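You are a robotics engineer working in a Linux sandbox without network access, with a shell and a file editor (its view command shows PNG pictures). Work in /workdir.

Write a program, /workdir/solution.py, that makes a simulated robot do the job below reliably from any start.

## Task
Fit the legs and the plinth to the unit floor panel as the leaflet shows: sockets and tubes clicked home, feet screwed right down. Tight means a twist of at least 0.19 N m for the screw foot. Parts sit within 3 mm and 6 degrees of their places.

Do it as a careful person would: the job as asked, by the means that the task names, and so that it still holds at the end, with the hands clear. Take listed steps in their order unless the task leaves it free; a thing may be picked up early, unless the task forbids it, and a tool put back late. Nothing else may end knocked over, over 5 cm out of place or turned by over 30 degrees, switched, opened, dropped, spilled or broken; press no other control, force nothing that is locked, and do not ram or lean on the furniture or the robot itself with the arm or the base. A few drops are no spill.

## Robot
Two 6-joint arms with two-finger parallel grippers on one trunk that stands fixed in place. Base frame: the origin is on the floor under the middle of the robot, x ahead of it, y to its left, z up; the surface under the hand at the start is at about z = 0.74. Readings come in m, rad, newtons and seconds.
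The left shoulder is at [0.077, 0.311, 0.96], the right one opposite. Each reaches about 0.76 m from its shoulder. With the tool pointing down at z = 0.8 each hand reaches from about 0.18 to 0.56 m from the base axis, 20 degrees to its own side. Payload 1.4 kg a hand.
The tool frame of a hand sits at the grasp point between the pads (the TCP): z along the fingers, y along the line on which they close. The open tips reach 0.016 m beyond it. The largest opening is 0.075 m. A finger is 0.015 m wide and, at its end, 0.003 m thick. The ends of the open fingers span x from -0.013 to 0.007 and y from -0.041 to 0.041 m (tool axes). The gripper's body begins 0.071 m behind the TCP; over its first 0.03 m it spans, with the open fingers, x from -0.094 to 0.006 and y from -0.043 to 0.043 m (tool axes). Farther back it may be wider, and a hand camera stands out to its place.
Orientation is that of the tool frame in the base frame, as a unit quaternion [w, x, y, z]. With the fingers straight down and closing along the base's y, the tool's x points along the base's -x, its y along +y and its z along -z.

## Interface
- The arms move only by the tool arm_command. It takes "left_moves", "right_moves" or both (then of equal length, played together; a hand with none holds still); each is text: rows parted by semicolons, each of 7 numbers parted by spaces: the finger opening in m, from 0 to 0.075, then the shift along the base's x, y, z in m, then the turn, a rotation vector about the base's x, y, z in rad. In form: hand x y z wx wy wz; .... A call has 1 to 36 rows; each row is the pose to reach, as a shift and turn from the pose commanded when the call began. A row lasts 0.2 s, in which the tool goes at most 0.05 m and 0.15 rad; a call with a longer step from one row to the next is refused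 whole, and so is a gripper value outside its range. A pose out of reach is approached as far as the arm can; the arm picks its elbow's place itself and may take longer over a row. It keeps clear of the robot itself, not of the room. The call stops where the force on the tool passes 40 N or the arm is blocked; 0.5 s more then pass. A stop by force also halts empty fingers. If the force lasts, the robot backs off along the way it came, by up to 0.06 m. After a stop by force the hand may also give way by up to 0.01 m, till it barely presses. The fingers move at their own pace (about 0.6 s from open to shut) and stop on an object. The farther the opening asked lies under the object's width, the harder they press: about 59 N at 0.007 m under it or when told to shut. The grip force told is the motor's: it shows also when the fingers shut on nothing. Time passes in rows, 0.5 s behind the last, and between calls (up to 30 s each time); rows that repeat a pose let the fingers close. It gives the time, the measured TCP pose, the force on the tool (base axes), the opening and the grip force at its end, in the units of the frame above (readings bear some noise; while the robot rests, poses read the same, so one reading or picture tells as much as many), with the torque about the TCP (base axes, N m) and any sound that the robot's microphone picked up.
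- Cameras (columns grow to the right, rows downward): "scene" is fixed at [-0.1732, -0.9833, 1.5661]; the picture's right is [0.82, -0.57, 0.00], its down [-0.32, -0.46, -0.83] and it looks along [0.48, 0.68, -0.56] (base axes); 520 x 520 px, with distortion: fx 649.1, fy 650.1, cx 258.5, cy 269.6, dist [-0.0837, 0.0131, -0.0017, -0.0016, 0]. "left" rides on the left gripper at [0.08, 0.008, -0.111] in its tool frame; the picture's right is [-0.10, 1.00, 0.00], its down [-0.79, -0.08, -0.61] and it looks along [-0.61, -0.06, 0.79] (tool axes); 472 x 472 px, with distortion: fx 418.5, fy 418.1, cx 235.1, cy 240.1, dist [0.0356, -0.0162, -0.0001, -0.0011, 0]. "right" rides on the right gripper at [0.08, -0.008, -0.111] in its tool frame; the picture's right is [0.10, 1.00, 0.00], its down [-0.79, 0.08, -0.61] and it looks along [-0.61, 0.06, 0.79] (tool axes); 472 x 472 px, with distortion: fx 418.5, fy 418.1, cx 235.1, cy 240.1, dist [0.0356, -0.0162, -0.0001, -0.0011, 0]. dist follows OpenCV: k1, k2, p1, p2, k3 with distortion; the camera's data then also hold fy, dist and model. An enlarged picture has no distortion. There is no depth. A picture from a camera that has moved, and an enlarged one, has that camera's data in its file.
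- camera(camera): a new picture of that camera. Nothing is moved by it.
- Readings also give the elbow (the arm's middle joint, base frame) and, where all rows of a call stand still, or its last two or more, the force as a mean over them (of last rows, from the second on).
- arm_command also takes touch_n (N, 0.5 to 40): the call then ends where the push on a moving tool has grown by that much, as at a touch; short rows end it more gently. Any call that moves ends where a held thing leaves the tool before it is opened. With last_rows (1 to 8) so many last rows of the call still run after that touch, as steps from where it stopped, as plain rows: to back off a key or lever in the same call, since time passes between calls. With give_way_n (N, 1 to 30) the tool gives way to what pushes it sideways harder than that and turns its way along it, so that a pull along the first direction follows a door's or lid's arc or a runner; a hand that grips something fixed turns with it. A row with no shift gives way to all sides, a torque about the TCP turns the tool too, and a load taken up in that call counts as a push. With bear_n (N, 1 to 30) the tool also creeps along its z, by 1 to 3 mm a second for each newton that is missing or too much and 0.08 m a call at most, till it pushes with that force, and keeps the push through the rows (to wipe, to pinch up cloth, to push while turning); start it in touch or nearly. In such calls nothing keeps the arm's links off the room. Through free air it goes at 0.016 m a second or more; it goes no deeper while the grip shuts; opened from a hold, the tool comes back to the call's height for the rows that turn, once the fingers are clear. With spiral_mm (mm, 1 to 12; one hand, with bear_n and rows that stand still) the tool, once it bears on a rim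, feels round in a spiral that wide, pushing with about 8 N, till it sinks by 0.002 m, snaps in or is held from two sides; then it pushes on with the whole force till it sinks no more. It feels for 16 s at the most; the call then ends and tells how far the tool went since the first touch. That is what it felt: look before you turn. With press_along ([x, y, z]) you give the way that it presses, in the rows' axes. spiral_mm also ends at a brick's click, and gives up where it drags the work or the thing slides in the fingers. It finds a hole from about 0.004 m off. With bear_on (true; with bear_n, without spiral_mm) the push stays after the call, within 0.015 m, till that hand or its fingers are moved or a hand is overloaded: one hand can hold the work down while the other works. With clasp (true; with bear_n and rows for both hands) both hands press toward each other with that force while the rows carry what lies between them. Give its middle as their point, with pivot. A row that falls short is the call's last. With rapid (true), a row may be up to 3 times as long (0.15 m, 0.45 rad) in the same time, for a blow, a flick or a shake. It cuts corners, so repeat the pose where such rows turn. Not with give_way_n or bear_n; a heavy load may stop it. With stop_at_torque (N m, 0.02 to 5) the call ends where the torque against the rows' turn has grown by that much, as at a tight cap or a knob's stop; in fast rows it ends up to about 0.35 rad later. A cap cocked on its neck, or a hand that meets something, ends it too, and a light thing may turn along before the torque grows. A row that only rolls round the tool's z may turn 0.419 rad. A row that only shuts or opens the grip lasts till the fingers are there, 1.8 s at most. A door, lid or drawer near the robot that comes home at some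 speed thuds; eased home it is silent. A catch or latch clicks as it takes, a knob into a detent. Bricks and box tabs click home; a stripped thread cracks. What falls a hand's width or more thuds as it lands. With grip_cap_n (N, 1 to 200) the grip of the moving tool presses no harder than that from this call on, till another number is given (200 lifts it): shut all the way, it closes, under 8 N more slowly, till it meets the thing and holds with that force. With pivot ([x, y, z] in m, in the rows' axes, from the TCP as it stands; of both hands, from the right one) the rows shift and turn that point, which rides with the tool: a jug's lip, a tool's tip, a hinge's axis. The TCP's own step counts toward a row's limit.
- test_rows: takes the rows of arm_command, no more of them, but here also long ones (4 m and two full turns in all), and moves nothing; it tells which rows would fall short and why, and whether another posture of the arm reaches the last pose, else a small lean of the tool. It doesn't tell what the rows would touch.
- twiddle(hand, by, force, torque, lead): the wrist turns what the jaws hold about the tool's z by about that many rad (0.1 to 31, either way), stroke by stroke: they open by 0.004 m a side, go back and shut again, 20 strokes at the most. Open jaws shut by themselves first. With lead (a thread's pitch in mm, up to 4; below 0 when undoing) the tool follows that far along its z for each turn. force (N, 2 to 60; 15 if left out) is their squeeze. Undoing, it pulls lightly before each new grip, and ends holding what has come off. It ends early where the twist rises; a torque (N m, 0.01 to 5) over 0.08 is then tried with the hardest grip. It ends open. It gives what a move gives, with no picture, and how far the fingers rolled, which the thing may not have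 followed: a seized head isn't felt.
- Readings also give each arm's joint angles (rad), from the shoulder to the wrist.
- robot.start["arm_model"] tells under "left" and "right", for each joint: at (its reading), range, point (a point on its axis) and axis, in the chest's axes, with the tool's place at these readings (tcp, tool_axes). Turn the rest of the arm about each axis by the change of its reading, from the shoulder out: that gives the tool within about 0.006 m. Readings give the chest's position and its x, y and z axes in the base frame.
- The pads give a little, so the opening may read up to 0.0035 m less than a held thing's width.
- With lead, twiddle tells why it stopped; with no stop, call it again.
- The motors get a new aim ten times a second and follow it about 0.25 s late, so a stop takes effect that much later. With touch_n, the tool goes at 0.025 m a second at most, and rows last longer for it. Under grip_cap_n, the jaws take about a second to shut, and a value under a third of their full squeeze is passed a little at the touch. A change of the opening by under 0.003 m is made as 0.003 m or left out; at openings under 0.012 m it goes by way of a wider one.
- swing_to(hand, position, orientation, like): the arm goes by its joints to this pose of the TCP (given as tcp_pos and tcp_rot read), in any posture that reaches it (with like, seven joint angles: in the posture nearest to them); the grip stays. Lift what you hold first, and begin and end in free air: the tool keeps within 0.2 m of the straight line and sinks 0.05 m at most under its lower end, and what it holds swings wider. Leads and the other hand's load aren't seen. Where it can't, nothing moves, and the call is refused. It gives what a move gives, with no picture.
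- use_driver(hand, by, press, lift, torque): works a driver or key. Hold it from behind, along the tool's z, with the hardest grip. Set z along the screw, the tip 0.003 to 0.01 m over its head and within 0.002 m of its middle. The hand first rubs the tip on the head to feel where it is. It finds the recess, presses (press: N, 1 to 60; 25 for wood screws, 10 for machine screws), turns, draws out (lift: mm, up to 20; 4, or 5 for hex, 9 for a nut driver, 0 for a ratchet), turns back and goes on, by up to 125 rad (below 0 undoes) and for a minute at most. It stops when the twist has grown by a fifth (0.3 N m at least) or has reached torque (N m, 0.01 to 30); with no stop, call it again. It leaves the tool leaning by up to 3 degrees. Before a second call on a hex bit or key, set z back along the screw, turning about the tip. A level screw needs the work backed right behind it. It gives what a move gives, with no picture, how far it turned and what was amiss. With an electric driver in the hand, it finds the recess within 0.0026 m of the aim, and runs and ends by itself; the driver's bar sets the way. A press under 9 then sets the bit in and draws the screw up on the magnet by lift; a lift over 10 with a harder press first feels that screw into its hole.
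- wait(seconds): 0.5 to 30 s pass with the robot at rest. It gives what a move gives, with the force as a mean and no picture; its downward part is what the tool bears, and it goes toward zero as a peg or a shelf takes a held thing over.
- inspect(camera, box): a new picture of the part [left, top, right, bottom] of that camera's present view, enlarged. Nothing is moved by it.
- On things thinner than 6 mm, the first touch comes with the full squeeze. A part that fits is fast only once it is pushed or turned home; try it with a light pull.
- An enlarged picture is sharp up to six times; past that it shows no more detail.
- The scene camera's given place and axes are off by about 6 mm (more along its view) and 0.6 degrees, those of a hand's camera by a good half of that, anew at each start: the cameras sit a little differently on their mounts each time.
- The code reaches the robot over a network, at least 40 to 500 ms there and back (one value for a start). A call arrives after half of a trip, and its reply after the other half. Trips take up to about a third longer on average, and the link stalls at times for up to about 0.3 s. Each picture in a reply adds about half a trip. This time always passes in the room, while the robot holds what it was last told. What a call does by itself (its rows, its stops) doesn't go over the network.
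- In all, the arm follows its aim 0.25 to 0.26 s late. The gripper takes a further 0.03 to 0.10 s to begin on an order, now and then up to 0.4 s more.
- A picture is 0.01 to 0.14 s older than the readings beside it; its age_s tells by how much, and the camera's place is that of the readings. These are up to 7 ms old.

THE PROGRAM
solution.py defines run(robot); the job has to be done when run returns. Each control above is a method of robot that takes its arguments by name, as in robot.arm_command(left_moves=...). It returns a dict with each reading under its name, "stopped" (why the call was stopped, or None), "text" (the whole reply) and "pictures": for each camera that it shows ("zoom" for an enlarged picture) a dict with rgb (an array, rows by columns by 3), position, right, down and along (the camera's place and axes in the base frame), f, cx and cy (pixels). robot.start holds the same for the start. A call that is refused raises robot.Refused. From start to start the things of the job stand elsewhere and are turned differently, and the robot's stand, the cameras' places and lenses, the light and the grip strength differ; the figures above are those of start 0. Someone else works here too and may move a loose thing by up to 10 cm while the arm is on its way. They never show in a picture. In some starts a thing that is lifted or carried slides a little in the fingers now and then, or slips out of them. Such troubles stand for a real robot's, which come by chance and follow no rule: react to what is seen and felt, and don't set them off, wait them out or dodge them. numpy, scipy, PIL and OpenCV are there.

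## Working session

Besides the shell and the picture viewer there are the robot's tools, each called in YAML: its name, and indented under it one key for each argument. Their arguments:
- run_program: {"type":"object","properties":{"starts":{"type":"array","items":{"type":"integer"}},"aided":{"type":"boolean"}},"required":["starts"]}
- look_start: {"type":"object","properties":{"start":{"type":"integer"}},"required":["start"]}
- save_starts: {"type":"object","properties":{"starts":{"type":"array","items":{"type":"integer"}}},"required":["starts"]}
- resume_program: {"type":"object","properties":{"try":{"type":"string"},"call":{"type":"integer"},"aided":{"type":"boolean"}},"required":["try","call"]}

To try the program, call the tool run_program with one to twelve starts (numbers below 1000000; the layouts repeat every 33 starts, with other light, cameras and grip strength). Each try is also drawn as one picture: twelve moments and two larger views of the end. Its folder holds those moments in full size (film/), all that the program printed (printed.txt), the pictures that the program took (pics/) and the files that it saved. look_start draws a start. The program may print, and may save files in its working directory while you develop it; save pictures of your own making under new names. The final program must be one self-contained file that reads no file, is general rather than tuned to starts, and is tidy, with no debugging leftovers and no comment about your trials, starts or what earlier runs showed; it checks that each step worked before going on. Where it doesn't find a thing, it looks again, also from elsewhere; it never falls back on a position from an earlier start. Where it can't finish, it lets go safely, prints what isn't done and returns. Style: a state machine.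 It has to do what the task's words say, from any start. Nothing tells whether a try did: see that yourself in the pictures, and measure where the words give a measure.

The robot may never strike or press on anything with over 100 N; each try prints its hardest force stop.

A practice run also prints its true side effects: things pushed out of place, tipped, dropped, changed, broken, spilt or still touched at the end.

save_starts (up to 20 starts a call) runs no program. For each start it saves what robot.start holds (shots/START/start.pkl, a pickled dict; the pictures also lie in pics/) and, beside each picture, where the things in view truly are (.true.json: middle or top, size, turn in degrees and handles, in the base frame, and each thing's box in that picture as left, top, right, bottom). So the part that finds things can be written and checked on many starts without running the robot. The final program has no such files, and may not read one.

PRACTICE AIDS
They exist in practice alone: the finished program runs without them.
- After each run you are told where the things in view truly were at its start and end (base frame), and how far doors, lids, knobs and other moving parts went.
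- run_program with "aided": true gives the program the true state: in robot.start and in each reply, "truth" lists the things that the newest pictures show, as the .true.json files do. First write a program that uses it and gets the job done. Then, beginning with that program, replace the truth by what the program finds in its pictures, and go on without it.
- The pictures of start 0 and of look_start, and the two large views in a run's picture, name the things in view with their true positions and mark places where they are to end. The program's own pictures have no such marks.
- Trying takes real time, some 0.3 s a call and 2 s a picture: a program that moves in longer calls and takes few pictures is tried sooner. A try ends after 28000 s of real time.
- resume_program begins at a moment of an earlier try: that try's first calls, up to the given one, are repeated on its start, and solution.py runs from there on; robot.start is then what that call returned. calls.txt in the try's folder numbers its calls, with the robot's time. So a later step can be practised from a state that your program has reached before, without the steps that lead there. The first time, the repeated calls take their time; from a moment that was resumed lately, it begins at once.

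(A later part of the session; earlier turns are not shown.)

```bash
cd /workdir && cat src/50_planner* src/55_grips* src/60_rig*
```

```text
# ---------------------------------------------------------------- keeping clear

def hand_balls():
    """Balls that cover the shut fingers, the gripper and its camera: centres, radii, and the side each opens to."""
    back, across = grid([0, 0.08, 0.17, 0.28, 0.42, 0.58, 0.76, 0.93], [0, 0.5, 1])
    radius = 0.0018 + 0.007 * back
    finger = np.c_[0.006 - radius - across * (0.018 + 0.054 * back - 2 * radius), radius, 0.0142 - 0.085 * back, radius]
    finger = np.vstack([finger, finger[back > 0.4] + np.outer(back[back > 0.4], (0, 0.01, 0, 0))])
    x, y = grid([-0.08, -0.056, -0.032, -0.008], [-0.031, 0, 0.031])
    rest = np.vstack([np.c_[x, y, np.full(12, -0.086), np.full(12, 0.022)], (-0.044, 0, -0.125, 0.04),
                      (-0.044, 0, -0.165, 0.04), (0.092, 0, -0.126, 0.027), (0.055, 0, -0.132, 0.012), (0.02, 0, -0.138, 0.012)])
    balls = np.vstack([finger, finger * (1, -1, 1, 1), rest])
    return balls[:, :3], balls[:, 3], np.repeat([1, -1, 0], [len(finger), len(finger), len(rest)])


BALLS, RADII, JAW_SIDES = hand_balls()


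def arm_balls(links):
    """Centres of balls along the wrist and forearm."""
    elbow, joint, wrist = (origin(links[k]) for k in (2, 3, 4))
    motor = wrist + 0.06 * axis_of(links[3], "z")
    return np.stack([motor, joint, (2 * joint + elbow) / 3, (joint + 2 * elbow) / 3, elbow], -2)


def room_around(points, radii, things):
    """The least distance of each set of balls from the table and the things."""
    least = np.minimum((points[..., 2] - radii).min(-1) - TABLE, 0.05)
    for thing in things:
        near = norm(points - thing.middle) - radii < thing.kind.radius + least[..., None]
        if near.any():
            local = place(inverse(thing.pose), points[near])
            gaps = np.full(near.shape, np.inf)
            gaps[near] = np.min([piece.distance(local) for piece in thing.kind.pieces], 0)
            least = np.minimum(least, (gaps - radii).min(-1))
    return least


def clearance(arm, joints, things, opening=None, load=None):
    """How far the arm, and the load (a thing in the tool's frame), keep from everything; 0.05 at most."""
    links = arm.links(joints)
    opening = np.asarray(arm.span if opening is None else opening)
    points = [place(links[-1], BALLS + opening[..., None, None] * np.outer(JAW_SIDES, (0, 0.5, 0))), arm_balls(links)]
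    if load:
        points.append(place(links[-1] @ load.pose, load.kind.skin))
    points = np.concatenate(points, -2)
    return room_around(points, np.pad(np.append(RADII, [0.05] * 5), (0, points.shape[-2] - len(RADII) - 5)), things)


def arm_as_thing(arm):
    links = arm.links(arm.joints)
    centres = np.vstack([place(links[-1], np.array([(-0.02, 0, -0.04), (-0.04, 0, -0.13), (0.07, 0, -0.12)])),
                         arm_balls(links)]) * 1000
    return Thing(Kind("other arm", None, [Drum(65, z - 65, z + 65, x, y) for x, y, z in centres]), shift())


def joint_line(arm, corners, step=0.04):
    """Joint angles along straight pieces between the corners, without the first."""
    path = []
    for start, end in zip(corners[:-1], corners[1:]):
        tools = arm.forward(np.linspace(start, end, 6))
        steps = between(tools[:-1], tools[1:])
        count = int(5 * max(norm(steps[:, :3]).max(), 0.33 * norm(steps[:, 3:]).max()) / step) + 1
        path.append(np.linspace(start, end, count + 1)[1:])
    return np.vstack(path)


def route(arm, goal, things, margin=0.018):
    """A path of joint angles to the goal that keeps clear of the things, or None."""
    start = arm.joints
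    ends = clearance(arm, np.array([start, goal]), things, load=arm.load)
    places = origin(arm.forward(np.array([start, goal])))

    def is_clear(corners):
        path = joint_line(arm, corners, 0.012)
        away = norm(origin(arm.forward(path))[:, None] - places)
        needed = np.minimum(margin, (ends - 0.002 + 0.15 * away).min(1))
        return np.all(clearance(arm, path, things, load=arm.load) > needed)

    def raised(joints, by):
        """The hand that much higher, drawn in and tilted as far as it takes."""
        tool, outward = arm.forward(joints), spin("z", joints[0])
        for inward, tilt in sorted(itertools.product((0, 0.03, 0.07, 0.14), np.arange(0, 0.9, 0.15)),
                                   key=lambda pair: pair[0] + pair[1] / 4):
            twist = np.r_[by * UP - inward * axis_of(outward, "x"), -tilt * axis_of(outward, "y")]
            found, room = arm.solve(twisted(tool, twist, origin(tool)))
            if room > 0.02:
                return found
        return joints

    if is_clear([start, goal]):
        return joint_line(arm, [start, goal])
    rises = (0, 0.04, 0.08, 0.13, 0.19, 0.26)
    tops = [[raised(end, by) if by else end for by in rises] for end in (start, goal)]
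    for i, j in sorted(itertools.product(range(len(rises)), repeat=2), key=sum)[1:]:
        if is_clear([start, tops[0][i], tops[1][j], goal]):
            return joint_line(arm, [start, tops[0][i], tops[1][j], goal])
    for _ in range(60):
        i, j = CHANCE.integers(0, 4, 2)
        via = np.clip((tops[0][4] + tops[1][4]) / 2 + CHANCE.normal(0, 0.35, 6), LOWEST + 0.15, HIGHEST - 0.15)
        if is_clear([start, tops[0][i], via, tops[1][j], goal]):
            return joint_line(arm, [start, tops[0][i], via, tops[1][j], goal])
    return None


def viewpoints(arm, points, distances, things, count=1500, pixel=(0.0, -0.15), margin=0.03):
    """Free postures, drawn by lot, whose hand camera looks at one of the points."""
    aims = np.atleast_2d(points)[CHANCE.integers(0, len(np.atleast_2d(points)), count)]
    bearing = np.arctan2(aims[:, 1] - arm.base[1], aims[:, 0] - arm.base[0])
    tools = (pointing(bearing + CHANCE.uniform(-0.9, 0.9, count), CHANCE.uniform(-0.5, 0.7, count))
             @ spin("z", CHANCE.uniform(-1.3, 1.3, count)))
    cameras = tools @ arm.mount
    sights = cameras[:, :3, :3] @ np.append(pixel, 1)
    tools = moved(tools, aims - sights * CHANCE.uniform(*distances, (count, 1)) - origin(cameras))
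    joints, room = arm.solve(tools)
    joints = joints[room > 0.08]
    return joints[clearance(arm, joints, things, load=arm.load) > margin]
# ---------------------------------------------------------------- grips, and the moves that bring a part to its seat

PAD = np.array([-0.003, 0.0, 0.008])
YAWS = spin("z", np.arange(0, 360, 10) * DEG)
LIFT = 0.02
HOVER = 0.008
FUSSY = 5.0


def across(heights, tilts, width):
    """Grips that close across a thing's axis at these heights, and the thing's width at each."""
    heights, tilts = np.broadcast_arrays(heights, tilts)
    return shift(z=heights) @ pointing(0, tilts * DEG) @ shift(*-PAD), np.full(len(tilts), width)


def grips_on(kind):
    """Tool poses in a thing's frame (turns about its axis by styles); for each style the thing's width there, and the
    style in which it is held once the fingers have shut."""
    gentle, steep, under = np.arange(-40, 61, 5), np.arange(70, 121, 10), np.arange(130, 231, 10)
    raised = 0.003 * np.minimum(np.abs(gentle) / 25, 1)
    if kind is SOCKET:
        families = [across(0.0225 + raised, gentle, 0.042), across(0.016, np.r_[steep, -steep, -50, -60], 0.042),
                    across(0.004, under, 0.056)]
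    elif kind is TUBE:
        families = [across(*grid([0.025, 0.05, 0.075], np.arange(0, 360, 10)), 0.032)]
    elif kind is CLIP:
        families = [across(0.0115 + raised, gentle, 0.042)]
    else:
        tilts, rolls = grid([64, 70, 90], [-90, 90])
        by_the_rim = (shift(-0.027, 0, np.where(tilts < 90, 0.041, 0.033)) @ pointing(0, tilts * DEG)
                      @ spin("z", rolls * DEG) @ shift(0.003, 0, np.where(tilts < 90, -0.003, -0.007)))
        families = [across(0.032, np.r_[gentle, steep, -steep, -50, -60], 0.055), across(0.028, under, 0.055),
                    (by_the_rim, np.full(6, 0.013))]
    poses, widths = (np.concatenate(column) for column in zip(*families))
    held = np.arange(len(widths))
    if kind is FOOT:
        held[-6:] = np.tile(held[-2:], 3)
    return YAWS[:, None] @ poses, widths, held


GRIPS = {kind: grips_on(kind) for kind in SEATS}


def opening_for(width):
    return np.clip(width + 0.022, 0.05, OPEN)


def way_out(tools, rise):
    """The tool poses straight above (behind, if one finger is under the thing), and farther out, to look from."""
    back = UP - axis_of(tools, "z")
    risen = moved(tools, rise * np.where(np.abs(tools[..., 2, 1:2]) > 0.85, back - UP, UP))
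    return risen, moved(risen, 0.04 * back / np.maximum(norm(back), 0.1)[..., None])


def effort(arm, tools, rise, things, openings, fussy=1.0):
    """How awkward it is to work at the tool poses and to come and go; infinite where it can't be done."""
    costs = np.full(tools.shape[:-2], np.inf)
    able = (arm.solve(tools)[1] > 0.03) & (tools[..., 2, 2] < 0)
    tools, openings = tools[able], np.broadcast_to(openings, able.shape)[able]
    joints, room = arm.solve(np.array([tools, *way_out(tools, rise)]))
    room, gap = room.min(0), clearance(arm, joints, things, openings).min(0)
    cost = (fussy * (lean_of(tools @ spin("x", np.pi)) ** 2 + 3 * tools[:, 2, 1] ** 2) + 0.1 * norm(joints[0, :, 4:]) ** 2
            + 0.03 / np.maximum(room, 0.01) + 2 * np.maximum(1 - gap / 0.008, 0) ** 2)
    costs[able] = np.where((room > 0.03) & (gap > 0.001), cost, np.inf)
    return costs


class Station:
    """A pose at which a part is taken or left, with the effort of each grip (arms by turns by styles)."""

    def __init__(self, arms, part, things, final=False):
        self.pose, self.final = part.pose, final
        rise, fussy = (SEATS[part.kind][1] + HOVER, FUSSY) if final else (LIFT, 1.0)
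        grips, widths, held = GRIPS[part.kind]
        self.taking = np.array([effort(arm, part.pose @ grips, rise, things + [part], opening_for(widths), fussy)
                                for arm in arms])
        self.leaving = self.taking if part.kind is CLIP else self.taking.min(1, keepdims=True)[..., held]


class Move:
    """The easiest way to bring a part from one station to another in one grip."""

    def __init__(self, arms, part, start, end):
        costs = start.taking + end.leaving
        hand, turn, style = np.unravel_index(np.argmin(costs), costs.shape)
        grips, widths, held = GRIPS[part.kind]
        self.grip, self.hold, self.width = grips[turn, style], grips[turn, held[style]], widths[style]
        self.cost, self.arm, self.part, self.goal, self.final = costs.min(), arms[hand], part, end.pose, end.final


def free_spots(arms, panel, things):
    """A few places on the panel and on the table where there is room to leave a part."""
    x, y = grid(np.arange(-0.14, 0.2, 0.02), np.arange(-0.6, 0.61, 0.02))
    spots = np.c_[x + panel[0, 3], y + panel[1, 3], np.full(len(x), TABLE)]
    inward = np.min(PANEL.pieces[0].half[:2] - np.abs(place(inverse(panel), spots)[:, :2]), 1)
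    spots[inward > 0.055, 2] = panel[2, 3]
    room = np.full(len(spots), 0.09)
    for thing in things:
        heights = (0.005, 0.03) if thing.kind is not PANEL else (0.012,)
        gaps = np.min([piece.distance(place(inverse(thing.pose), spots + height * UP))
                       for piece in thing.kind.pieces for height in heights], 0)
        room = np.minimum(room, np.where((thing.kind is PANEL) & (inward > 0.055), 1, gaps))
    room[norm(spots[:, None] - place(panel, HOLES)).min(1) < 0.045] = 0
    wishes = [(0.4, 0.0)] + [arm.base[:2] + (out, 0) for arm in arms for out in (0.3, 0.48)]
    best = {int(np.argmax(np.where(room > 0.04, 4 * room - norm(spots[:, :2] - wish), -9))) for wish in wishes}
    return [spots[k] for k in sorted(best) if room[k] > 0.04]


def rests_at(kind, spots, tilts):
    """Poses in which a part may be left at the spots."""
    return [kind.resting(*spot, turn * DEG, tilt * DEG) for spot in spots for tilt in tilts
            for turn in (range(0, 360, 60) if kind is CLIP or tilt % 180 else [0])]


def plan_move(arms, parts, seat, panel, things):
    """The first move of the easiest way to bring one of the parts to the seat, by way of rests where need be."""
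    kind = parts[0].kind
    goal = Station(arms, Thing(kind, seat), things, final=True)
    starts = [Station(arms, part, [thing for thing in things if thing is not part]) for part in parts]
    stations, onward, ways = [goal], [0.0], []
    spots = free_spots(arms, panel, things)
    for tilts, enough in (((), 0.0), ((0,), 1.8), (kind.rests[1:-1] or kind.rests[1:], 4.0)):
        if ways and ways[0][0] < goal.leaving.min() + enough:
            break
        stations += [Station(arms, Thing(kind, pose), things) for pose in rests_at(kind, spots, tilts)]
        steps = np.array([[np.min(start.taking + end.leaving) + 0.7 for end in stations] for start in stations])
        onward = np.append(0, np.full(len(stations) - 1, np.inf))
        for _ in range(3):
            onward = np.minimum(onward, (steps + onward).min(1))
        moves = [(Move(arms, part, start, end), rest) for part, start in zip(parts, starts) for end, rest in zip(stations, onward)]
        ways = sorted(((move.cost + rest, move) for move, rest in moves if move.cost + rest < np.inf), key=lambda way: way[0])
    if not ways:
        raise Setback(f"no {kind.name} can be brought to its seat")
    return ways[0][1]
# ---------------------------------------------------------------- moving and looking

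class Rig:
    """Both arms with their cameras, and what is known of the things around them."""

    def __init__(self, robot):
        self.robot = robot
        self.arms = [Arm(name, robot.start) for name in ("right", "left")]
        self.casts = {"right": 0.3, "left": 0.3, "scene": 0.3}
        self.frames = {name: picture["rgb"].shape[:2] for name, picture in robot.start["pictures"].items()}
        self.latest = {}
        self.panel = None
        self.things = [Thing(PLATFORM, shift())]

    def other(self, arm):
        return self.arms[1 - self.arms.index(arm)]

    def obstacles(self, *left_out):
        return [thing for thing in self.things if thing not in left_out]

    def loose(self, kind):
        return [thing for thing in self.things if thing.kind is kind and thing.seat is None]

    def fitted(self, kind=None, hole=None):
        return [thing for thing in self.things if thing.seat and kind in (None, thing.kind) and hole in (None, thing.seat[1])]

    def seat(self, kind, hole):
        return self.panel.pose @ (PLINTH_SEAT if kind is PLINTH else shift(*HOLES[hole] + SEATS[kind][0] * UP))

    def place_panel(self, pose):
        """Takes a new pose of the panel, and with it of all that is fitted to it."""
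        change = pose @ inverse(self.panel.pose)
        for thing in [self.panel] + self.fitted():
            thing.pose = change @ thing.pose

    def resting(self, arm):
        return np.array([0.45 * arm.side, -0.2, 0.25, 1.35, 0, 0])

    def park(self, arm):
        if np.abs(arm.joints - self.resting(arm)).max() > 0.2:
            self.travel(arm, self.resting(arm), hold=0, alone=False)

    def move(self, paths, hold=2, **options):
        reply = drive(self.robot, paths, hold, **options)
        for arm in paths:
            if arm.load and arm.width < arm.held_width - 0.005:
                where, arm.load = origin(arm.tool), None
                raise Setback(f"a part slipped out of the {arm.name} hand", where)
        return reply

    def slide(self, arm, *tools, step=0.012, hold=2):
        """Goes straight from pose to pose."""
        path = np.vstack([glide(start, end, step) for start, end in zip((arm.tool,) + tools, tools)])
        return self.move({arm: arm.solve(path)[0]}, hold)

    def set_jaws(self, openings, **options):
        for arm, opening in openings.items():
            arm.opening = opening
        reply = self.robot.arm_command(**{arm.name + "_moves": as_rows(arm.opening, np.zeros((1, 6))) for arm in openings},
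                                       **options)
        for arm in openings:
            aim = arm.aim
            arm.note(reply)
            arm.lag = (aim - arm.read) / arm.band(arm.read)

    def travel(self, arm, goal, hold=2, alone=True):
        """Goes to the joint angles through free air."""
        if alone:
            self.park(self.other(arm))
        for _ in range(3):
            path = route(arm, goal, self.things + [arm_as_thing(self.other(arm))])
            if path is None:
                raise Setback(f"no free way for the {arm.name} arm")
            if not self.move({arm: path}, hold)["stopped"]:
                return
        raise Setback(f"the {arm.name} arm was stopped on its way")

    def settle(self, arm, tool, within=0.0007):
        """Nudges the arm until the tool is at the pose."""
        for _ in range(3):
            miss = between(arm.tool, tool)
            if norm(miss[:3]) < within and norm(miss[3:]) < 12 * within:
                break
            self.move({arm: arm.solve(tool)[0]})

    def look(self, arm=None, box=None):
        """A picture by the arm's camera, or by the scene camera."""
        name = arm.name if arm else "scene"
        rows, columns = self.frames[name]
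        reply = self.robot.inspect(camera=name, box=box or [0, 0, columns, rows])
        self.latest[name] = View(reply["pictures"]["zoom"], arm, self.casts[name])
        return self.latest[name]

    def tour(self, arm, postures):
        """A picture from each posture, nearest first."""
        postures, views = list(postures), []
        while postures:
            goal = postures.pop(int(np.argmin([norm(joints - arm.joints) for joints in postures])))
            self.travel(arm, goal)
            views.append(self.look(arm))
        return views

    def sweep(self, arm):
        """Pictures of the table ahead of the arm, from heights that are safe whatever stands there."""
        postures = []
        for bearing, out in itertools.product((-40, -10, 20), (0.24, 0.4)):
            tools = (shift(*arm.base[:2], 0.955) @ spin("z", bearing * DEG * arm.side) @ shift(out)
                     @ pointing(0, np.arange(-0.4, 0.5, 0.05)))
            joints, room = arm.solve(tools)
            postures.append(joints[np.argmax(room > 0.08)])
        return self.tour(arm, postures)

    def cover(self, points, views, times, farthest=0.55):
        """More pictures, until each of the points has been seen from so many sides, if it can be."""
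        options = [(view.arm, None, view.pose, view) for view in views]
        for arm in self.arms:
            sample = self.latest[arm.name]
            near = points[norm(points - arm.base) < 0.85]
            postures = viewpoints(arm, near, (0.22, farthest - 0.05), self.things, margin=0.015)[:250] if len(near) else []
            options += [(arm, joints, arm.forward(joints) @ arm.mount, sample) for joints in postures]
        rays = np.array([points - origin(pose) for _, _, pose, _ in options])
        solid = [thing for thing in self.things if thing.kind in (PLINTH, TUBE)]
        seen = np.array([sample.would_show(pose, points, solid) for _, _, pose, sample in options]) & (norm(rays) < farthest)
        rays, fresh, counts, chosen = rays / norm(rays)[..., None], seen.copy(), np.zeros(len(points)), []
        for turn in range(len(views) + 20):
            gains = fresh @ np.maximum(times - counts, 0)
            best = turn if turn < len(views) else int(np.argmax(gains))
            if turn >= len(views):
                if gains[best] <= 0.015 * len(points):
                    break
                chosen.append(options[best])
            counts += fresh[best]
            fresh &= ~(seen[best] & (np.sum(rays * rays[best], -1) > np.cos(15 * DEG)))
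        return [view for arm in self.arms for view in self.tour(arm, [joints for own, joints, _, _ in chosen if own is arm])]

    def balance(self, name, views):
        self.casts[name] = colour_cast(views)
        for view in views:
            view.cast = self.casts[name]
```

```bash
cd /workdir && cat src/65_cal* src/70_hand* src/75_scr* src/90_job*
```

```text
# ---------------------------------------------------------------- calibration on the panel

def varied(postures, count):
    """So many of the postures, as unlike each other as can be."""
    scaled = postures / (postures.std(0) + 1e-6)
    chosen = [int(np.argmin(norm(scaled - scaled.mean(0))))]
    while len(chosen) < min(count, len(postures)):
        chosen.append(int(np.argmax(norm(scaled[:, None] - scaled[chosen]).min(1))))
    return postures[chosen]


def sight_panel(view, panel, reaches):
    """The panel's pose as one view shows it."""
    return Fit([view], PANEL, panel, [0.015] * 3 + [0.05] * 3, reaches, pivot=origin(view.pose))


def rough_panel(view, panel):
    """The panel's pose in a view whose camera may point several degrees amiss."""
    light, warmth = view.tones(view.rgb[::4, ::4])
    evidence = np.clip((warmth - 0.22) * 8, -1, 1) * (light > 0.35) * (view.hidden()[::4, ::4] == 0)
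    best = (-np.inf, panel)
    for roll in np.array([-5, 0, 5]) * DEG:
        rolled = twisted(panel, np.r_[0, 0, 0, roll * axis_of(view.pose, "z")], origin(view.pose))
        stencil = view.silhouette([Thing(PANEL, rolled)])[::4, ::4].astype(np.float32)
        scores = cv2.matchTemplate(np.pad(evidence, 18).astype(np.float32), stencil, cv2.TM_CCORR)
        down, right = (np.array(np.unravel_index(np.argmax(scores), scores.shape)) - 18) * 4 / view.focal
        turn = right * axis_of(view.pose, "y") - down * axis_of(view.pose, "x")
        best = max(best, (scores.max(), twisted(rolled, np.r_[0, 0, 0, turn], origin(view.pose))), key=lambda b: b[0])
    return best[1]


def adjust(arms, sightings, panel):
    """Sets the arms' offsets, sag and camera mounts so that all sightings agree on one panel, and returns its pose."""
    spread = np.concatenate([[0.03] * 2 + [0.1]] + [np.r_[np.array([2, 2, 2, 2, 2, 2.5]) * DEG, [0.004] * 3,
                             [0.3 * DEG] * 3, np.array([0.03, 0.15, 0.3, 0.6]) * DEG]] * len(arms))
    usual_flex = np.array([0.05, 0.05, 1.0, 0.7]) * DEG
    noise = np.diag([0.001] * 3 + [0.003] * 3) ** 2
    batches = []
    for arm in arms:
        own = [(view, fit) for view, fit in sightings if view.arm is arm]
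        whiten = [np.linalg.cholesky(np.linalg.inv(np.linalg.inv(fit.information + np.eye(6)) + noise)).T for _, fit in own]
        batches.append((np.array([view.read for view, _ in own]), np.array([view.lag for view, _ in own]),
                        np.array([inverse(fit.pose) @ view.pose for view, fit in own]), np.array(whiten)))

    def apply(values):
        values = values * spread
        for arm, own in zip(arms, values[3:].reshape(len(arms), -1)):
            arm.offset, arm.flex[1:5] = own[:6], usual_flex + own[12:]
            arm.mount = twisted(arm.given_mount, own[6:12], origin(arm.given_mount))
        return twisted(panel, np.r_[values[:2], 0, 0, 0, values[2]], origin(panel))

    def misfits(values):
        pose = apply(values)
        return [np.einsum("kij,kj->ki", whiten, between(pose @ seen, arm.forward(arm.true(read, lag)) @ arm.mount))
                for arm, (read, lag, seen, whiten) in zip(arms, batches)]

    values, trust = np.zeros(len(spread)), np.ones(len(sightings))
    for _ in range(4):
        values = least_squares(lambda v: np.r_[(np.vstack(misfits(v)) * trust[:, None]).ravel(), v], values, max_nfev=4).x
        errors = norm(np.vstack(misfits(values)))
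        trust = 1 / np.hypot(1, errors / max(4.0, np.median(errors)))**2
    return apply(values), errors


def calibrate(arms, views, panel):
    """Calibrates the arms on views of the panel. Returns its pose and the views that agree with it."""
    sightings = []
    for view in views:
        rough = rough_panel(view, panel)
        sightings.append([sight_panel(view, rough @ spin("z", turn), (24, 16, 10, 8, 5, 3, 2)) for turn in (0, np.pi)])
    way = int(np.argmax(np.sum([[fit.matched for fit in pair] for pair in sightings], 0)))
    panel, fits = panel @ spin("z", way * np.pi), [pair[way] for pair in sightings]
    for _ in range(2):
        good = [(view, fit) for view, fit in zip(views, fits) if fit.matched > 60 and fit.share > 0.45]
        if min(sum(view.arm is arm for view, _ in good) for arm in arms) < 5:
            raise Setback("the panel was seen too seldom")
        panel, errors = adjust(arms, good, panel)
        for view in views:
            view.aim()
        fits = [sight_panel(view, panel, (10, 6, 3, 2)) for view in views]
    return panel, errors
# ---------------------------------------------------------------- taking, leaving and seating a part

def relocate(rig, view, part):
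    """Takes the part's pose from a close view."""
    others = in_front(rig.obstacles(part), view, part.middle)
    fit = Fit([view], part.kind, part.pose, freedom(part), (24, 16, 10, 6, 3, 2), others)
    say("  relocate", part.kind.name, (between(part.pose, fit.pose) * 1e3).round(0), fit.matched, round(fit.share, 2))  # dev
    keep("relocate", view, [Thing(part.kind, fit.pose)])  # dev
    if fit.share < 0.5:
        raise Setback(f"the {part.kind.name} is not where it was", part.middle)
    part.pose = fit.pose


def sight_load(rig, arm):
    """Takes a picture, and from it how the load sits in the fingers."""
    view, load = rig.look(arm), arm.load
    others = [thing for thing in rig.things if thing.kind.tone == load.kind.tone]
    start = view.tool @ load.pose
    fits = [Fit([view], load.kind, start, [far] * 3 + [10 * far] * 3, reaches, others, origin(view.tool))
            for far, reaches in ((0.002, (8, 4, 2, 2)), (0.005, (24, 16, 10, 6, 3, 2)))]
    fit = max(fits, key=lambda fit: fit.matched + 10 * (fit is fits[0]))
    say("  in hand", (between(start, fit.pose) * 1e3).round(1), fit.matched, round(fit.share, 2), fit is fits[0])  # dev
    keep("hand", view, [Thing(load.kind, fit.pose)])  # dev
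    if fit.share > 0.3:
        load.pose = inverse(view.tool) @ fit.pose
    return view


def take(rig, move):
    arm, part = move.arm, move.part
    arm.opening = opening_for(move.width)
    rig.travel(arm, arm.solve(way_out(part.pose @ move.grip, LIFT)[1])[0])
    relocate(rig, rig.look(arm), part)
    tool = part.pose @ move.grip
    rig.slide(arm, way_out(tool, LIFT)[0], tool)
    rig.settle(arm, tool, 0.002)
    arm.push = np.zeros(6)
    rig.set_jaws({arm: 0.0})
    say("  shut", round(arm.width, 4), (between(arm.tool, tool) * 1e3).round(1), arm.force)  # dev
    if not move.width - 0.005 < arm.width < move.width + 0.004:
        let_go(rig, arm, opening_for(move.width), LIFT)
        raise Setback(f"the {part.kind.name} was missed", part.middle)
    held = inverse(arm.tool) @ tool @ inverse(move.hold)
    held[1, 3] = inverse(move.hold)[1, 3]
    arm.load, arm.held_width = Thing(part.kind, held), arm.width
    rig.things.remove(part)
    risen, out = way_out(arm.tool, LIFT + 0.005)
    rig.slide(arm, risen, hold=0)
    arm.push = None
    rig.slide(arm, out)
    sight_load(rig, arm)


def let_go(rig, arm, opening, rise):
    """Opens the fingers and draws the hand clear."""
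    arm.load = None
    rig.set_jaws({arm: opening})
    arm.push = None
    rig.slide(arm, *way_out(arm.tool, rise))


def best_tool(rig, arm, pose, rise, fussy):
    """The easiest tool pose that puts the load at the pose, or at any turn of it about its axis if it is round."""
    tools = pose @ YAWS[:1 if arm.load.kind is CLIP else None] @ inverse(arm.load.pose)
    costs = effort(arm, tools, rise, rig.things, opening_for(arm.held_width), fussy)
    if costs.min() == np.inf:
        raise Setback(f"the {arm.load.kind.name} sits badly in the fingers")
    return tools[np.argmin(costs)]


def set_down(rig, arm, rest):
    """Leaves the load at a pose in which it rests."""
    tool = best_tool(rig, arm, rest, LIFT, 1.0)
    part = Thing(arm.load.kind, tool @ arm.load.pose)
    rig.travel(arm, arm.solve(way_out(tool, LIFT)[1])[0])
    sight_load(rig, arm)
    tool = part.pose @ inverse(arm.load.pose)
    rig.slide(arm, moved(tool, LIFT * UP), moved(tool, 0.008 * UP), hold=0)
    arm.push = np.zeros(6)
    rig.slide(arm, moved(tool, -0.003 * UP), step=0.004)
    say("  down", (between(tool, arm.tool) * 1e3).round(1), arm.force)  # dev
    part.pose = moved(part.pose, (origin(arm.tool @ arm.load.pose) - origin(part.pose)) * (1, 1, 0))
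    let_go(rig, arm, opening_for(arm.held_width), LIFT)
    rig.things.append(part)
    return part


class Search:
    """Where a hole may be, given the places at which a pin did not go in."""

    def __init__(self, spread, capture):
        self.places = np.stack(np.meshgrid(*[np.arange(-18, 19) * 0.0005] * 2, indexing="ij"), -1)
        self.odds = np.exp(-0.5 * (norm(self.places) / spread) ** 2) + 0.01
        self.capture, self.drift = capture, np.zeros(2)

    def aim(self):
        """Where to send the pin next, allowing for how it has strayed so far."""
        self.wish = self.places.reshape(-1, 2)[np.argmax(cv2.GaussianBlur(self.odds, (0, 0), 3))]
        return self.wish - self.drift

    def missed(self, at):
        self.odds *= 1 - 0.9 * np.exp(-(norm(self.places - at) / self.capture) ** 4)
        self.drift += 0.3 * (at - self.wish)


def sight_seat(rig, arm, hole):
    """Looks at the load and at what it is to go into. Returns the seat as this camera sees it."""
    kind = arm.load.kind
    view = sight_load(rig, arm)
    load = Thing(kind, view.tool @ arm.load.pose)
    fit = Fit([view], PANEL, rig.panel.pose, [0.008, 0.008, 0.002, 0.003, 0.003, 0.02], (24, 12, 8, 5, 3, 2),
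              [load] + rig.fitted(), pivot=origin(rig.seat(SOCKET, hole)))
    say("  panel", (between(rig.panel.pose, fit.pose) * 1e3).round(1), fit.matched, round(fit.share, 2), (fit.doubt[:3] * 1e3).round(1))  # dev
    keep("panel", view, [Thing(PANEL, fit.pose)])  # dev
    seen = fit.share > 0.45
    if seen:
        rig.place_panel(fit.pose)
    seat = rig.seat(kind, hole)
    if kind is not SOCKET:
        base = rig.fitted(SOCKET if kind is TUBE else TUBE, hole)[0]
        fit = Fit([view], base.kind, base.pose, [0.004, 0.004, 0.001, 0.003, 0.003, 0], (16, 8, 4, 2, 2),
                  [load] + [thing for thing in rig.fitted() if thing.seat[1] != hole])
        say("  base", (between(base.pose, fit.pose) * 1e3).round(1), fit.matched, round(fit.share, 2), (fit.doubt[:3] * 1e3).round(1))  # dev
        keep("base", view, [Thing(base.kind, fit.pose)])  # dev
        if fit.share > 0.3:
            mouth = shift(z=0.1 * (kind is not TUBE))
            seat, seen = moved(seat, origin(fit.pose @ mouth) - origin(base.pose @ mouth)), True
    if not seen:
        raise Setback("the panel is not where it was", origin(rig.panel.pose))
    return seat


def approach(rig, arm, hole):
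    """Brings the load to where its camera sees the seat. Returns the tool pose with the load home."""
    kind, rise = arm.load.kind, SEATS[arm.load.kind][1] + HOVER
    seat = rig.seat(kind, hole)
    tool = best_tool(rig, arm, seat, rise, FUSSY)
    turn = inverse(seat) @ tool @ arm.load.pose
    mouth = place(moved(seat, SEATS[kind][1] * UP) @ YAWS[::3], np.array([[0.009 if kind is SOCKET else 0.02, 0, 0]]))[:, 0]
    toward = axis_of(tool, "x") * (1, 1, 0) / norm(axis_of(tool, "x")[:2])
    options = []
    for back, up in itertools.product((0, 0.02, 0.04, 0.06), (0.012, 0.03)):
        hover = moved(tool, (rise + up) * UP + back * toward)
        joints, room = arm.solve(hover)
        if room > 0.02 and clearance(arm, joints, rig.things, load=arm.load) > 0.008:
            shown = rig.latest[arm.name].would_show(hover @ arm.mount, mouth, [Thing(kind, hover @ arm.load.pose)])
            options.append((shown.mean() - 5 * (back + up), hover))
    hover = max(options, key=lambda option: option[0])[1] if options else way_out(tool, rise)[1]
    say("  approach tilt", round(lean_of(tool @ spin("x", np.pi)) / DEG), (origin(hover) - origin(tool)).round(3))  # dev
    rig.travel(arm, arm.solve(hover)[0])
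    return sight_seat(rig, arm, hole) @ turn @ inverse(arm.load.pose)


def feel_in(rig, arm, tool):
    """Dabs the load on the rim until it sinks in. Returns the tool pose with the load home."""
    depth, search, rim = SEATS[arm.load.kind][1], Search(0.002, 0.0016), 0.002
    mouth = origin(tool @ arm.load.pose) + depth * UP
    rig.slide(arm, moved(tool, (depth + HOVER + 0.01) * UP))
    for _ in range(24):
        above = moved(tool, np.append(search.aim(), depth + HOVER))
        rig.slide(arm, above, step=0.01)
        arm.push = np.zeros(6)
        for reach in (0.008, 0.014):
            rig.slide(arm, moved(above, -(HOVER + reach) * UP), step=0.004)
            miss = origin(arm.tool @ arm.load.pose) - mouth
            say("  peck", (search.wish * 1e3).round(1), (miss[:2] * 1e3).round(1), "sunk", round(-miss[2] * 1e3, 1), arm.force)  # dev
            if -miss[2] > rim + 0.004:
                return moved(tool, miss * (1, 1, 0))
            if -miss[2] < rim + 0.001:
                break
        rim = min(rim, -miss[2])
        search.missed(miss[:2])
        rig.slide(arm, moved(tool, np.append(miss[:2], depth + HOVER)), step=0.005)
        arm.push = None
    raise Setback(f"the {arm.load.kind.name} did not go in")


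def press(rig, arm, tool, force):
    """Pushes the load straight down. Returns whether something clicked."""
    arm.push = np.r_[-force * UP, np.cross(origin(tool @ arm.load.pose) - origin(tool), -force * UP)]
    reply = rig.move({arm: arm.solve(tool)[0]})
    say("  press", force, ((origin(arm.tool @ arm.load.pose) - origin(tool @ arm.load.pose)) * 1e3).round(1), "lean", round(lean_of(arm.tool @ arm.load.pose) / DEG, 1), arm.force)  # dev
    return "snap" in reply["text"] or "click" in reply["text"]


def click_home(rig, arm, tool):
    rig.slide(arm, tool, step=0.005)
    clicked = any(press(rig, arm, tool, force) for force in (10, 16, 21, 25, 29, 33))
    press(rig, arm, tool, 0)
    return clicked
# ---------------------------------------------------------------- screwing a foot down

THREAD_LENGTH = 0.009
THREAD_PITCH = 0.003
TIGHT = 0.19
WRIST_FRICTION = 0.17


def plan_strokes(rig, foot):
    """The arm, the grip and the number of steps of YAWS by which it can turn the foot clockwise from there."""
    grips, widths, _ = GRIPS[FOOT]
    styles = np.flatnonzero((widths > 0.05) & (lean_of(grips[0] @ spin("x", np.pi)) < 46 * DEG))
    able = Station(rig.arms, foot, rig.obstacles(foot)).taking[..., styles] < 2.0
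    runs = np.cumprod([np.roll(able, k, 1) for k in range(20)], 0).sum(0) - 1
    merit = np.log(np.maximum(runs, 0.01)) - 2 * lean_of(grips[0, styles] @ spin("x", np.pi)) ** 2
    hand, turn, style = np.unravel_index(np.argmax(merit), merit.shape)
    if runs[hand, turn, style] < 1:
        raise Setback("the foot cannot be reached for turning")
    return rig.arms[hand], grips[turn, styles[style]], runs[hand, turn, style] * 10 * DEG


def swivel(rig, arm, foot, grip, start, end, pace, **options):
    """Takes the hand round the foot's axis. Returns the angle reached, and whether the twist stopped it."""
    angles = np.linspace(start, end, int(abs(end - start) / pace) + 2)[1:]
    reply = rig.move({arm: arm.solve(foot.pose @ spin("z", angles) @ grip)[0]}, **options)
    if "crack" in reply["text"]:
        print("a thread cracked")
    reached = end + wrapped(heading(inverse(foot.pose) @ arm.tool @ inverse(grip)) - end)
    return reached, bool(reply["stopped"])


def screw_down(rig, foot):
    """Turns the foot stroke by stroke until it resists with more than the twist asked for."""
    arm, grip, stroke = plan_strokes(rig, foot)
    say("  strokes", arm.name, round(stroke / DEG), "tilt", round(lean_of(grip @ spin("x", np.pi)) / DEG))  # dev
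    arm.opening = OPEN
    rig.travel(arm, arm.solve(way_out(foot.pose @ grip, LIFT)[1])[0])
    view, tube = rig.look(arm), rig.fitted(TUBE, foot.seat[1])[0]
    fit = Fit([view], FOOT, foot.pose, [0.006, 0.006, 0.001, 0.003, 0.003, 0], (24, 16, 10, 6, 3, 2),
              [thing for thing in rig.obstacles(foot, tube) if thing.kind.tone == "black"])
    say("  foot", (between(foot.pose, fit.pose) * 1e3).round(1), fit.matched, round(fit.share, 2))  # dev
    keep("foot", view, [Thing(FOOT, fit.pose)])  # dev
    if fit.share < 0.4:
        rig.things.remove(foot)
        raise Setback("the foot is not in its tube", tube.middle)
    rig.place_panel(moved(rig.panel.pose, (origin(fit.pose) - origin(foot.pose)) * (1, 1, 0)))
    rig.slide(arm, way_out(foot.pose @ grip, LIFT)[0], foot.pose @ grip)
    while not foot.home:
        rig.settle(arm, foot.pose @ grip, 0.0025)
        arm.push = np.zeros(6)
        rig.set_jaws({arm: 0.0})
        if abs(arm.width - 0.0535) > 0.004 or foot.turned > 3 * np.pi * THREAD_LENGTH / THREAD_PITCH:
            let_go(rig, arm, OPEN, LIFT)
            raise Setback("the foot does not screw down")
        arm.push = np.r_[-3 * UP, np.cross(origin(foot.pose) - origin(arm.tool), -3 * UP)]
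        angle, stopped = swivel(rig, arm, foot, grip, 0.0, 6 * DEG - stroke, 5 * DEG, stop_at_torque=0.2)
        say("  stroke", round(-angle / DEG), "of", round(foot.turned / DEG), stopped, arm.torque, ((origin(arm.tool @ inverse(grip)) - origin(foot.pose)) * 1e3).round(1))  # dev
        if stopped or arm.torque[2] > WRIST_FRICTION + 0.1:
            angle, _ = swivel(rig, arm, foot, grip, angle, angle - 6 * DEG, 2 * DEG)
            foot.home = arm.torque[2] > WRIST_FRICTION + TIGHT + 0.03
            say("  check", arm.torque, arm.lag.round(1), foot.home)  # dev
        foot.turned -= angle
        left = max(THREAD_LENGTH - THREAD_PITCH * foot.turned / (2 * np.pi), 0) * (not foot.home)
        foot.pose[2, 3] = rig.seat(*foot.seat)[2, 3] + left
        rig.set_jaws({arm: OPEN})
        arm.push = None
        if not foot.home:
            swivel(rig, arm, foot, grip, angle, 0.0, 7 * DEG)
    rig.slide(arm, *way_out(arm.tool, LIFT))
# ---------------------------------------------------------------- the job

STEPS = [(kind, hole) for kind, count in ((SOCKET, 4), (TUBE, 4), (CLIP, 2), (FOOT, 4), (PLINTH, 1)) for hole in range(count)]


class Job:
    """A state machine: each state is a method that returns the name of the next."""

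    def __init__(self, robot):
        self.rig = Rig(robot)
        self.state = "calibrate"
        self.move = self.step = self.doubtful = None
        self.views, self.setbacks = [], 0

    def advance(self):
        try:
            self.state = getattr(self, self.state)()
        except Setback as setback:
            print(f"{self.state}: {setback}")
            say("SETBACK", self.state, setback)  # dev
            self.doubtful, self.setbacks = setback.where, self.setbacks + 1
            self.state = "recover" if self.setbacks < MOST_SETBACKS else "finish"

    def calibrate(self):
        rig, unseen = self.rig, [Thing(UNSEEN, shift()), Thing(UNSEEN_WALL, shift())]
        rig.things += unseen
        for arm in rig.arms:
            arm.opening = 0.012
            views = rig.sweep(arm)
            rig.balance(arm.name, views)
            self.views += views
        table = Map(0.005, TABLE + 0.018)
        panel = moved(table.match(table.wood(self.views), PANEL.pieces[0].half[:2], np.arange(0, 180, 4) * DEG)[1], table.height * UP)
        points = origin(panel) + np.column_stack(grid((-0.03, 0.02), (-0.05, 0, 0.05), [0]))
        for arm in rig.arms[::-1]:
            self.views += rig.tour(arm, varied(viewpoints(arm, points, (0.26, 0.42), rig.things, 3000, margin=0.012), 12))
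        rig.panel = Thing(PANEL, calibrate(rig.arms, self.views, panel)[0])
        rig.things = rig.obstacles(*unseen) + [rig.panel, Thing(ROOM, shift(*origin(rig.panel.pose)[:2], TABLE))]
        self.table = (origin(rig.panel.pose)[:2] + (0.07, 0), (0.27, 0.64))
        return "survey"

    def survey(self):
        rig, unseen = self.rig, Thing(UNSEEN, shift())
        area = self.table if self.doubtful is None else (self.doubtful[:2], (0.15, 0.15))
        spots = Map(0.04, TABLE + 0.018, area[0], np.array(area[1]) - 0.02).points.reshape(-1, 3)
        rig.things.append(unseen)
        views = self.views + rig.cover(spots, self.views, 4)
        rig.things = [thing for thing in rig.obstacles(unseen) if thing.seat or thing.kind.tone in (None, "wood")
                      or np.any(np.abs(thing.middle[:2] - area[0]) > np.array(area[1]) - 0.03)]
        if not any(thing.kind.name == "holder" for thing in rig.things):
            rig.things += find_boards(views, area, rig.panel.pose)
        wanted = {kind: sum(step[0] is kind for step in STEPS) - sum(thing.kind is kind for thing in rig.things) for kind, _ in STEPS}
        found = find_things(views, area, rig.things, wanted)
        for tube in (thing for thing in found if thing.kind is TUBE):
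            vote = open_end_vote(tube, views, [thing for thing in found if thing is not tube])
            say("  tube", tube.middle.round(2), round(vote, 1))  # dev
            if vote < 0:
                tube.pose = tube.pose @ shift(z=0.1) @ spin("x", np.pi)
        say("survey", len(views), [(thing.kind.name, round(lean_of(thing.pose) / DEG)) for thing in found])  # dev
        rig.things += found
        self.views, self.doubtful = [], None
        return "choose"

    def choose(self):
        rig = self.rig
        steps = [step for step in STEPS if not any(part.home for part in rig.fitted(*step))]
        if not steps:
            return "finish"
        self.step = kind, hole = steps[0]
        if rig.fitted(kind, hole):
            return "screw"
        if not rig.loose(kind):
            raise Setback(f"no {kind.name} is in sight")
        if kind is PLINTH:
            return "finish"
        self.move = plan_move(rig.arms, rig.loose(kind), rig.seat(kind, hole), rig.panel.pose, rig.things)
        say("MOVE", kind.name, hole, self.move.arm.name, self.move.part.middle.round(2), "final" if self.move.final else ("rest", origin(self.move.goal).round(2), round(lean_of(self.move.goal) / DEG)), round(self.move.cost, 1))  # dev
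        return "take"

    def take(self):
        take(self.rig, self.move)
        return "insert" if self.move.final else "set_down"

    def set_down(self):
        set_down(self.rig, self.move.arm, self.move.goal)
        return "choose"

    def insert(self):
        rig, arm, (kind, hole) = self.rig, self.move.arm, self.step
        tool = feel_in(rig, arm, approach(rig, arm, hole))
        part = Thing(kind, rig.seat(kind, hole))
        if kind is FOOT:
            part.pose = moved(part.pose, THREAD_LENGTH * UP)
            rig.slide(arm, moved(tool, (THREAD_LENGTH - 0.003) * UP), step=0.004)
        elif kind is CLIP:
            rig.slide(arm, moved(tool, -0.003 * UP), step=0.008)
            say("  clip", (between(tool, arm.tool) * 1e3).round(1), arm.force)  # dev
            part.home = True
        else:
            part.home = click_home(rig, arm, tool)
        let_go(rig, arm, opening_for(arm.held_width), LIFT if kind is FOOT else SEATS[kind][1] + HOVER)
        part.seat = self.step
        rig.things.append(part)
        verdict(rig, arm, part)  # dev
        return "choose"

    def screw(self):
        screw_down(self.rig, self.rig.fitted(*self.step)[0])
        verdict(self.rig, max(self.rig.arms, key=lambda arm: arm.joints[1]), self.rig.fitted(*self.step)[0])  # dev
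        return "choose"

    def recover(self):
        return "finish"

    def finish(self):
        return "done"


MOST_SETBACKS = 1


def run(robot):
    job = Job(robot)
    while job.state != "done":
        job.advance()
```

```bash
cd /workdir && cat dev/harness.py dev/build.sh dev/tr.sh dev/see.py dev/ed.py dev/lib.py dev/layouts.py dev/x22.py
```

```text
# ================================================================ DEV HARNESS
import pickle, time, os, sys, traceback
np.set_printoptions(precision=4, suppress=True, linewidth=170)
class Spy:
    def __init__(s, robot):
        s.r = robot; s.start = robot.start; s.Refused = robot.Refused; s.log = []; s.truth = robot.start.get('truth'); s.clock = robot.start.get('clock', 0); s.n0 = 0; s.pics = 0
    def __getattr__(s, name):
        if name.startswith('__'): raise AttributeError(name)
        def call(**kw):
            r = getattr(s.r, name)(**kw)
            d = {k: v for k, v in r.items() if k != 'pictures'}
            s.log.append((name, kw, d)); s.clock = r.get('clock', s.clock); s.reply = r
            if r.get('truth'): s.truth = r['truth']
            if r.get('stopped') or 'out of reach' in r['text'] or 'heard' in r['text']:
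                say('  !', name, r.get('stopped'), '|', ' '.join(l for l in r['text'].split('\n') if not l.startswith(('left_', 'right_', 'chest', 'clock', 'left joints', 'right joints')))[:300])
            return r
        return call
    @property
    def n(s): return s.n0 + len(s.log)
SPY = None
def say(*a):
    if SPY is None: return print(*a)
    line = f'[{SPY.n} {SPY.clock:.0f}s] ' + ' '.join(f'{x:.4f}' if isinstance(x, (float, np.floating)) else str(x) for x in a)
    with open('trace.txt', 'a') as f: f.write(line + '\n')
class Pk(pickle.Pickler):
    def persistent_id(s, o):
        if isinstance(o, Spy): return ('spy',)
        if isinstance(o, np.ndarray) and o.dtype == np.uint8 and o.size > 1e5:
            import hashlib; h = hashlib.md5(o.tobytes()).hexdigest(); f = f'/workdir/cache/{h}.png'
            if not os.path.exists(f): cv2.imwrite(f, o)
            return ('im', f)
        if isinstance(o, type) and o.__name__ in globals() and globals()[o.__name__] is o: return ('g', o.__name__)
        if isinstance(o, Kind):
            for k, v in globals().items():
                if v is o: return ('g', k)
class Un(pickle.Unpickler):
    def persistent_load(s, p): return SPY if p[0] == 'spy' else cv2.imread(p[1], -1) if p[0] == 'im' else globals().get(p[1], Drum)
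def dump(o, name):
    with open(name, 'wb') as f: Pk(f).dump(o)
def undump(name):
    with open(name, 'rb') as f: return Un(f).load()
def dev_run(robot, body):
    global SPY
    SPY = Spy(robot); t = time.process_time()
    try: body(SPY)
    except Exception: say(traceback.format_exc()); print(traceback.format_exc()[-600:])
    finally:
        pickle.dump(SPY.log, open('log.pkl', 'wb')); say('cpu', time.process_time() - t)
def true_things(truth, name): return [t for t in truth if name in t['name']]
HOLDER_ = Kind('holder', 'wood', [Piece((-80, 80), (-80, 80), (-22, 0))])
def things_from_truth(truth, panel):
    tp = true_things(truth, 'panel')[0]
    M = panel @ inverse(shift(*tp['centre'][:2], 0.758) @ spin('z', tp['yaw'] * DEG)); out = []
    for t in truth:
        kind = {'leg socket': SOCKET, 'leg tube': TUBE, 'screw foot': FOOT, 'plinth clip': CLIP, 'short navy plinth': PLINTH, 'leg parts holder': HOLDER_}.get(t['name'])
        if kind is None: continue
        T = M @ shift(*t['centre']) @ spin('z', t['yaw'] * DEG) @ spin('y', t['tilt'] * DEG) @ shift(*-kind.middle)
        out.append(Thing(kind, T))
    return out

KEEP = False
def keep(name, view, things):
    if SPY is not None and KEEP: dump((view, things), f'v_{SPY.n:04d}_{name}.pkl')
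def verdict(rig, arm, part):
    if not SPY.truth: return
    rig.look(arm); tp = true_things(SPY.truth, 'panel')
    if tp: SPY.tp = tp[0]
    tp = getattr(SPY, 'tp', None)
    if tp is None: return
    P = shift(*tp['centre'][:2], 0.758) @ spin('z', tp['yaw'] * DEG); want = place(inverse(rig.panel.pose), part.middle[None])[0]
    c = [(norm(place(inverse(P), np.array([t['centre']]))[0] - want), t) for t in SPY.truth if part.kind.name in t['name']]
    if c:
        t = min(c, key=lambda a: a[0])[1]; say('  TRUE', t['name'], ((place(inverse(P), np.array([t['centre']]))[0] - want) * 1e3).round(1), 'yaw', round(t['yaw'] - tp['yaw']), 'tilt', t['tilt'], 'panel', tp['centre'][:2], tp['yaw'])
def job_body(robot):
    if CK:
        job, robot.n0 = undump('/workdir/runs/' + CK)
    else: job = Job(robot)
    job_loop(job, robot)
def job_loop(job, robot):
    while job.state != 'done':
        if job.state in ('choose', 'survey', 'screw', 'hang') or job.state == 'insert' and job.step[0] is FOOT: dump((job, robot.n), f'ck_{robot.n:04d}_{job.state}.pkl')
        if eval(STOP): break
        job.advance()
def run(robot): dev_run(robot, job_body)
#!/bin/bash
# usage: build.sh final | build.sh [experiment.py ...]   (env CK=checkpoint, STOP=python expr)
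cd /workdir
if [ "$1" = final ]; then python3 - <<'P'
import glob
t='\n\n'.join(open(f).read() for f in sorted(glob.glob('src/*.py')))
open('solution.py','w').write(''.join(l for l in t.splitlines(True) if not l.rstrip().endswith('# dev')))
P
else (for f in src/*.py; do cat $f; echo; done; cat dev/harness.py; echo "CK='$CK'; STOP='''${STOP:-False}'''; KEEP=${KEEP:-True}"; for f in "$@"; do cat dev/$f; done) > solution.py; fi
python3 -m py_compile solution.py
#!/bin/bash
# tr.sh [run folder prefix] [grep pattern]: print traces
cd /workdir/runs; p=${1:-$(ls | tail -1 | cut -c1-3)}
for d in ${p}*; do echo "== $d"; grep -E "${2:-.}" $d/trace.txt | cut -c1-${W:-170}; done
# see.py cols size files... : crops of kept views around the first thing
exec(open('/workdir/dev/lib.py').read())
cols=int(sys.argv[1]); size=float(sys.argv[2]); ims=[]
for f in sys.argv[3:]:
    v,things=undump(f); im=overlay(v,things,2,hand=True)
    if size:
        p=things[0].middle; c=v.project(p[None])[0]; h=size/2*v.focal/norm(p-origin(v.pose)); im=cv2.warpAffine(im,np.float32([[100/h,0,200-200*c[0]/h],[0,100/h,200-200*c[1]/h]]),(400,400))
    else: im=cv2.resize(im,(472,472),interpolation=cv2.INTER_AREA)
    cv2.putText(im,f.split('runs/')[-1][:-4],(2,14),0,.45,(0,0,255)); ims.append(im)
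sheet(ims,cols)
def sub(f,a,b):
    f='/workdir/src/'+f if '/' not in f else f
    s=open(f).read(); assert s.count(a)==1,(f,s.count(a),a); open(f,'w').write(s.replace(a,b))
def cut(f,a,b,new):
    f='/workdir/src/'+f if '/' not in f else f
    s=open(f).read(); i=s.index(a); j=s.index(b,i) if b else len(s); open(f,'w').write(s[:i]+new+s[j:])
import glob
for _f in sorted(glob.glob('/workdir/src/*.py'))+['/workdir/dev/harness.py']: exec(compile(open(_f).read(),_f,'exec'))
def overlay(view,things,scale=1.0,colour=(0,255,0),hand=False,im=None):
    if im is None: im=cv2.resize(view.rgb[:,:,::-1],None,fx=scale,fy=scale,interpolation=cv2.INTER_CUBIC).copy()
    for t in things:
        if t.kind.tone is None or (t.middle-origin(view.pose))@axis_of(view.pose,'z')<.03: continue
        X,n,_=view.outline(t.kind,t.pose)
        if len(X):
            for u in (view.project(place(t.pose,X))+.5)*scale-.5:
                if np.abs(u).max()<5000: cv2.circle(im,tuple(np.round(u*4).astype(int).tolist()),3,colour,-1,cv2.LINE_AA,2)
    if hand:
        for c in cv2.findContours(view.hidden(margin=0),cv2.RETR_LIST,cv2.CHAIN_APPROX_SIMPLE)[0]: cv2.polylines(im,[((c+.5)*scale).astype(np.int32)],True,(0,0,255),1)
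    return im
def sheet(ims,cols=4,out='/tmp/a.png'):
    h,w=ims[0].shape[:2]; ims=[cv2.resize(i,(w,h),interpolation=cv2.INTER_AREA) for i in ims]; ims+=[np.zeros_like(ims[0])]*(-len(ims)%cols)
    cv2.imwrite(out,np.vstack([np.hstack(ims[i:i+cols]) for i in range(0,len(ims),cols)]))
import json
def layout(s):
    seen = {}
    for f in sorted(glob.glob(f'/workdir/shots/{s}/pics/*.true.json'), key=lambda f: 'scene' not in f):
        d = json.load(open(f)); d = d if isinstance(d, list) else d.get('things', d)
        for t in d: seen.setdefault((t['name'], tuple(np.round(t['centre'], 2))), t)
    truth = list(seen.values()); tp = true_things(truth, 'panel')[0]
    panel = shift(*tp['centre'][:2], 0.758) @ spin('z', tp['yaw'] * DEG)
    return panel, things_from_truth(truth, panel), truth
def fake_rig(s):
    class R: start = pickle.load(open(f'/workdir/shots/{s}/start.pkl', 'rb'))
    rig = Rig(R); panel, things, truth = layout(s)
    rig.things = [Thing(PLATFORM, shift()), Thing(ROOM, shift(*origin(panel)[:2], TABLE)), Thing(PANEL, panel)] + things
    return rig
def body(robot):
    job, robot.n0 = undump('/workdir/runs/' + CK); rig = job.rig
    for t in rig.things:
        t.home, t.turned = bool(t.seat), 0.0
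        if t.seat: t.pose = rig.seat(*t.seat)
    job_loop(job, robot)
def run(robot): dev_run(robot, body)
```

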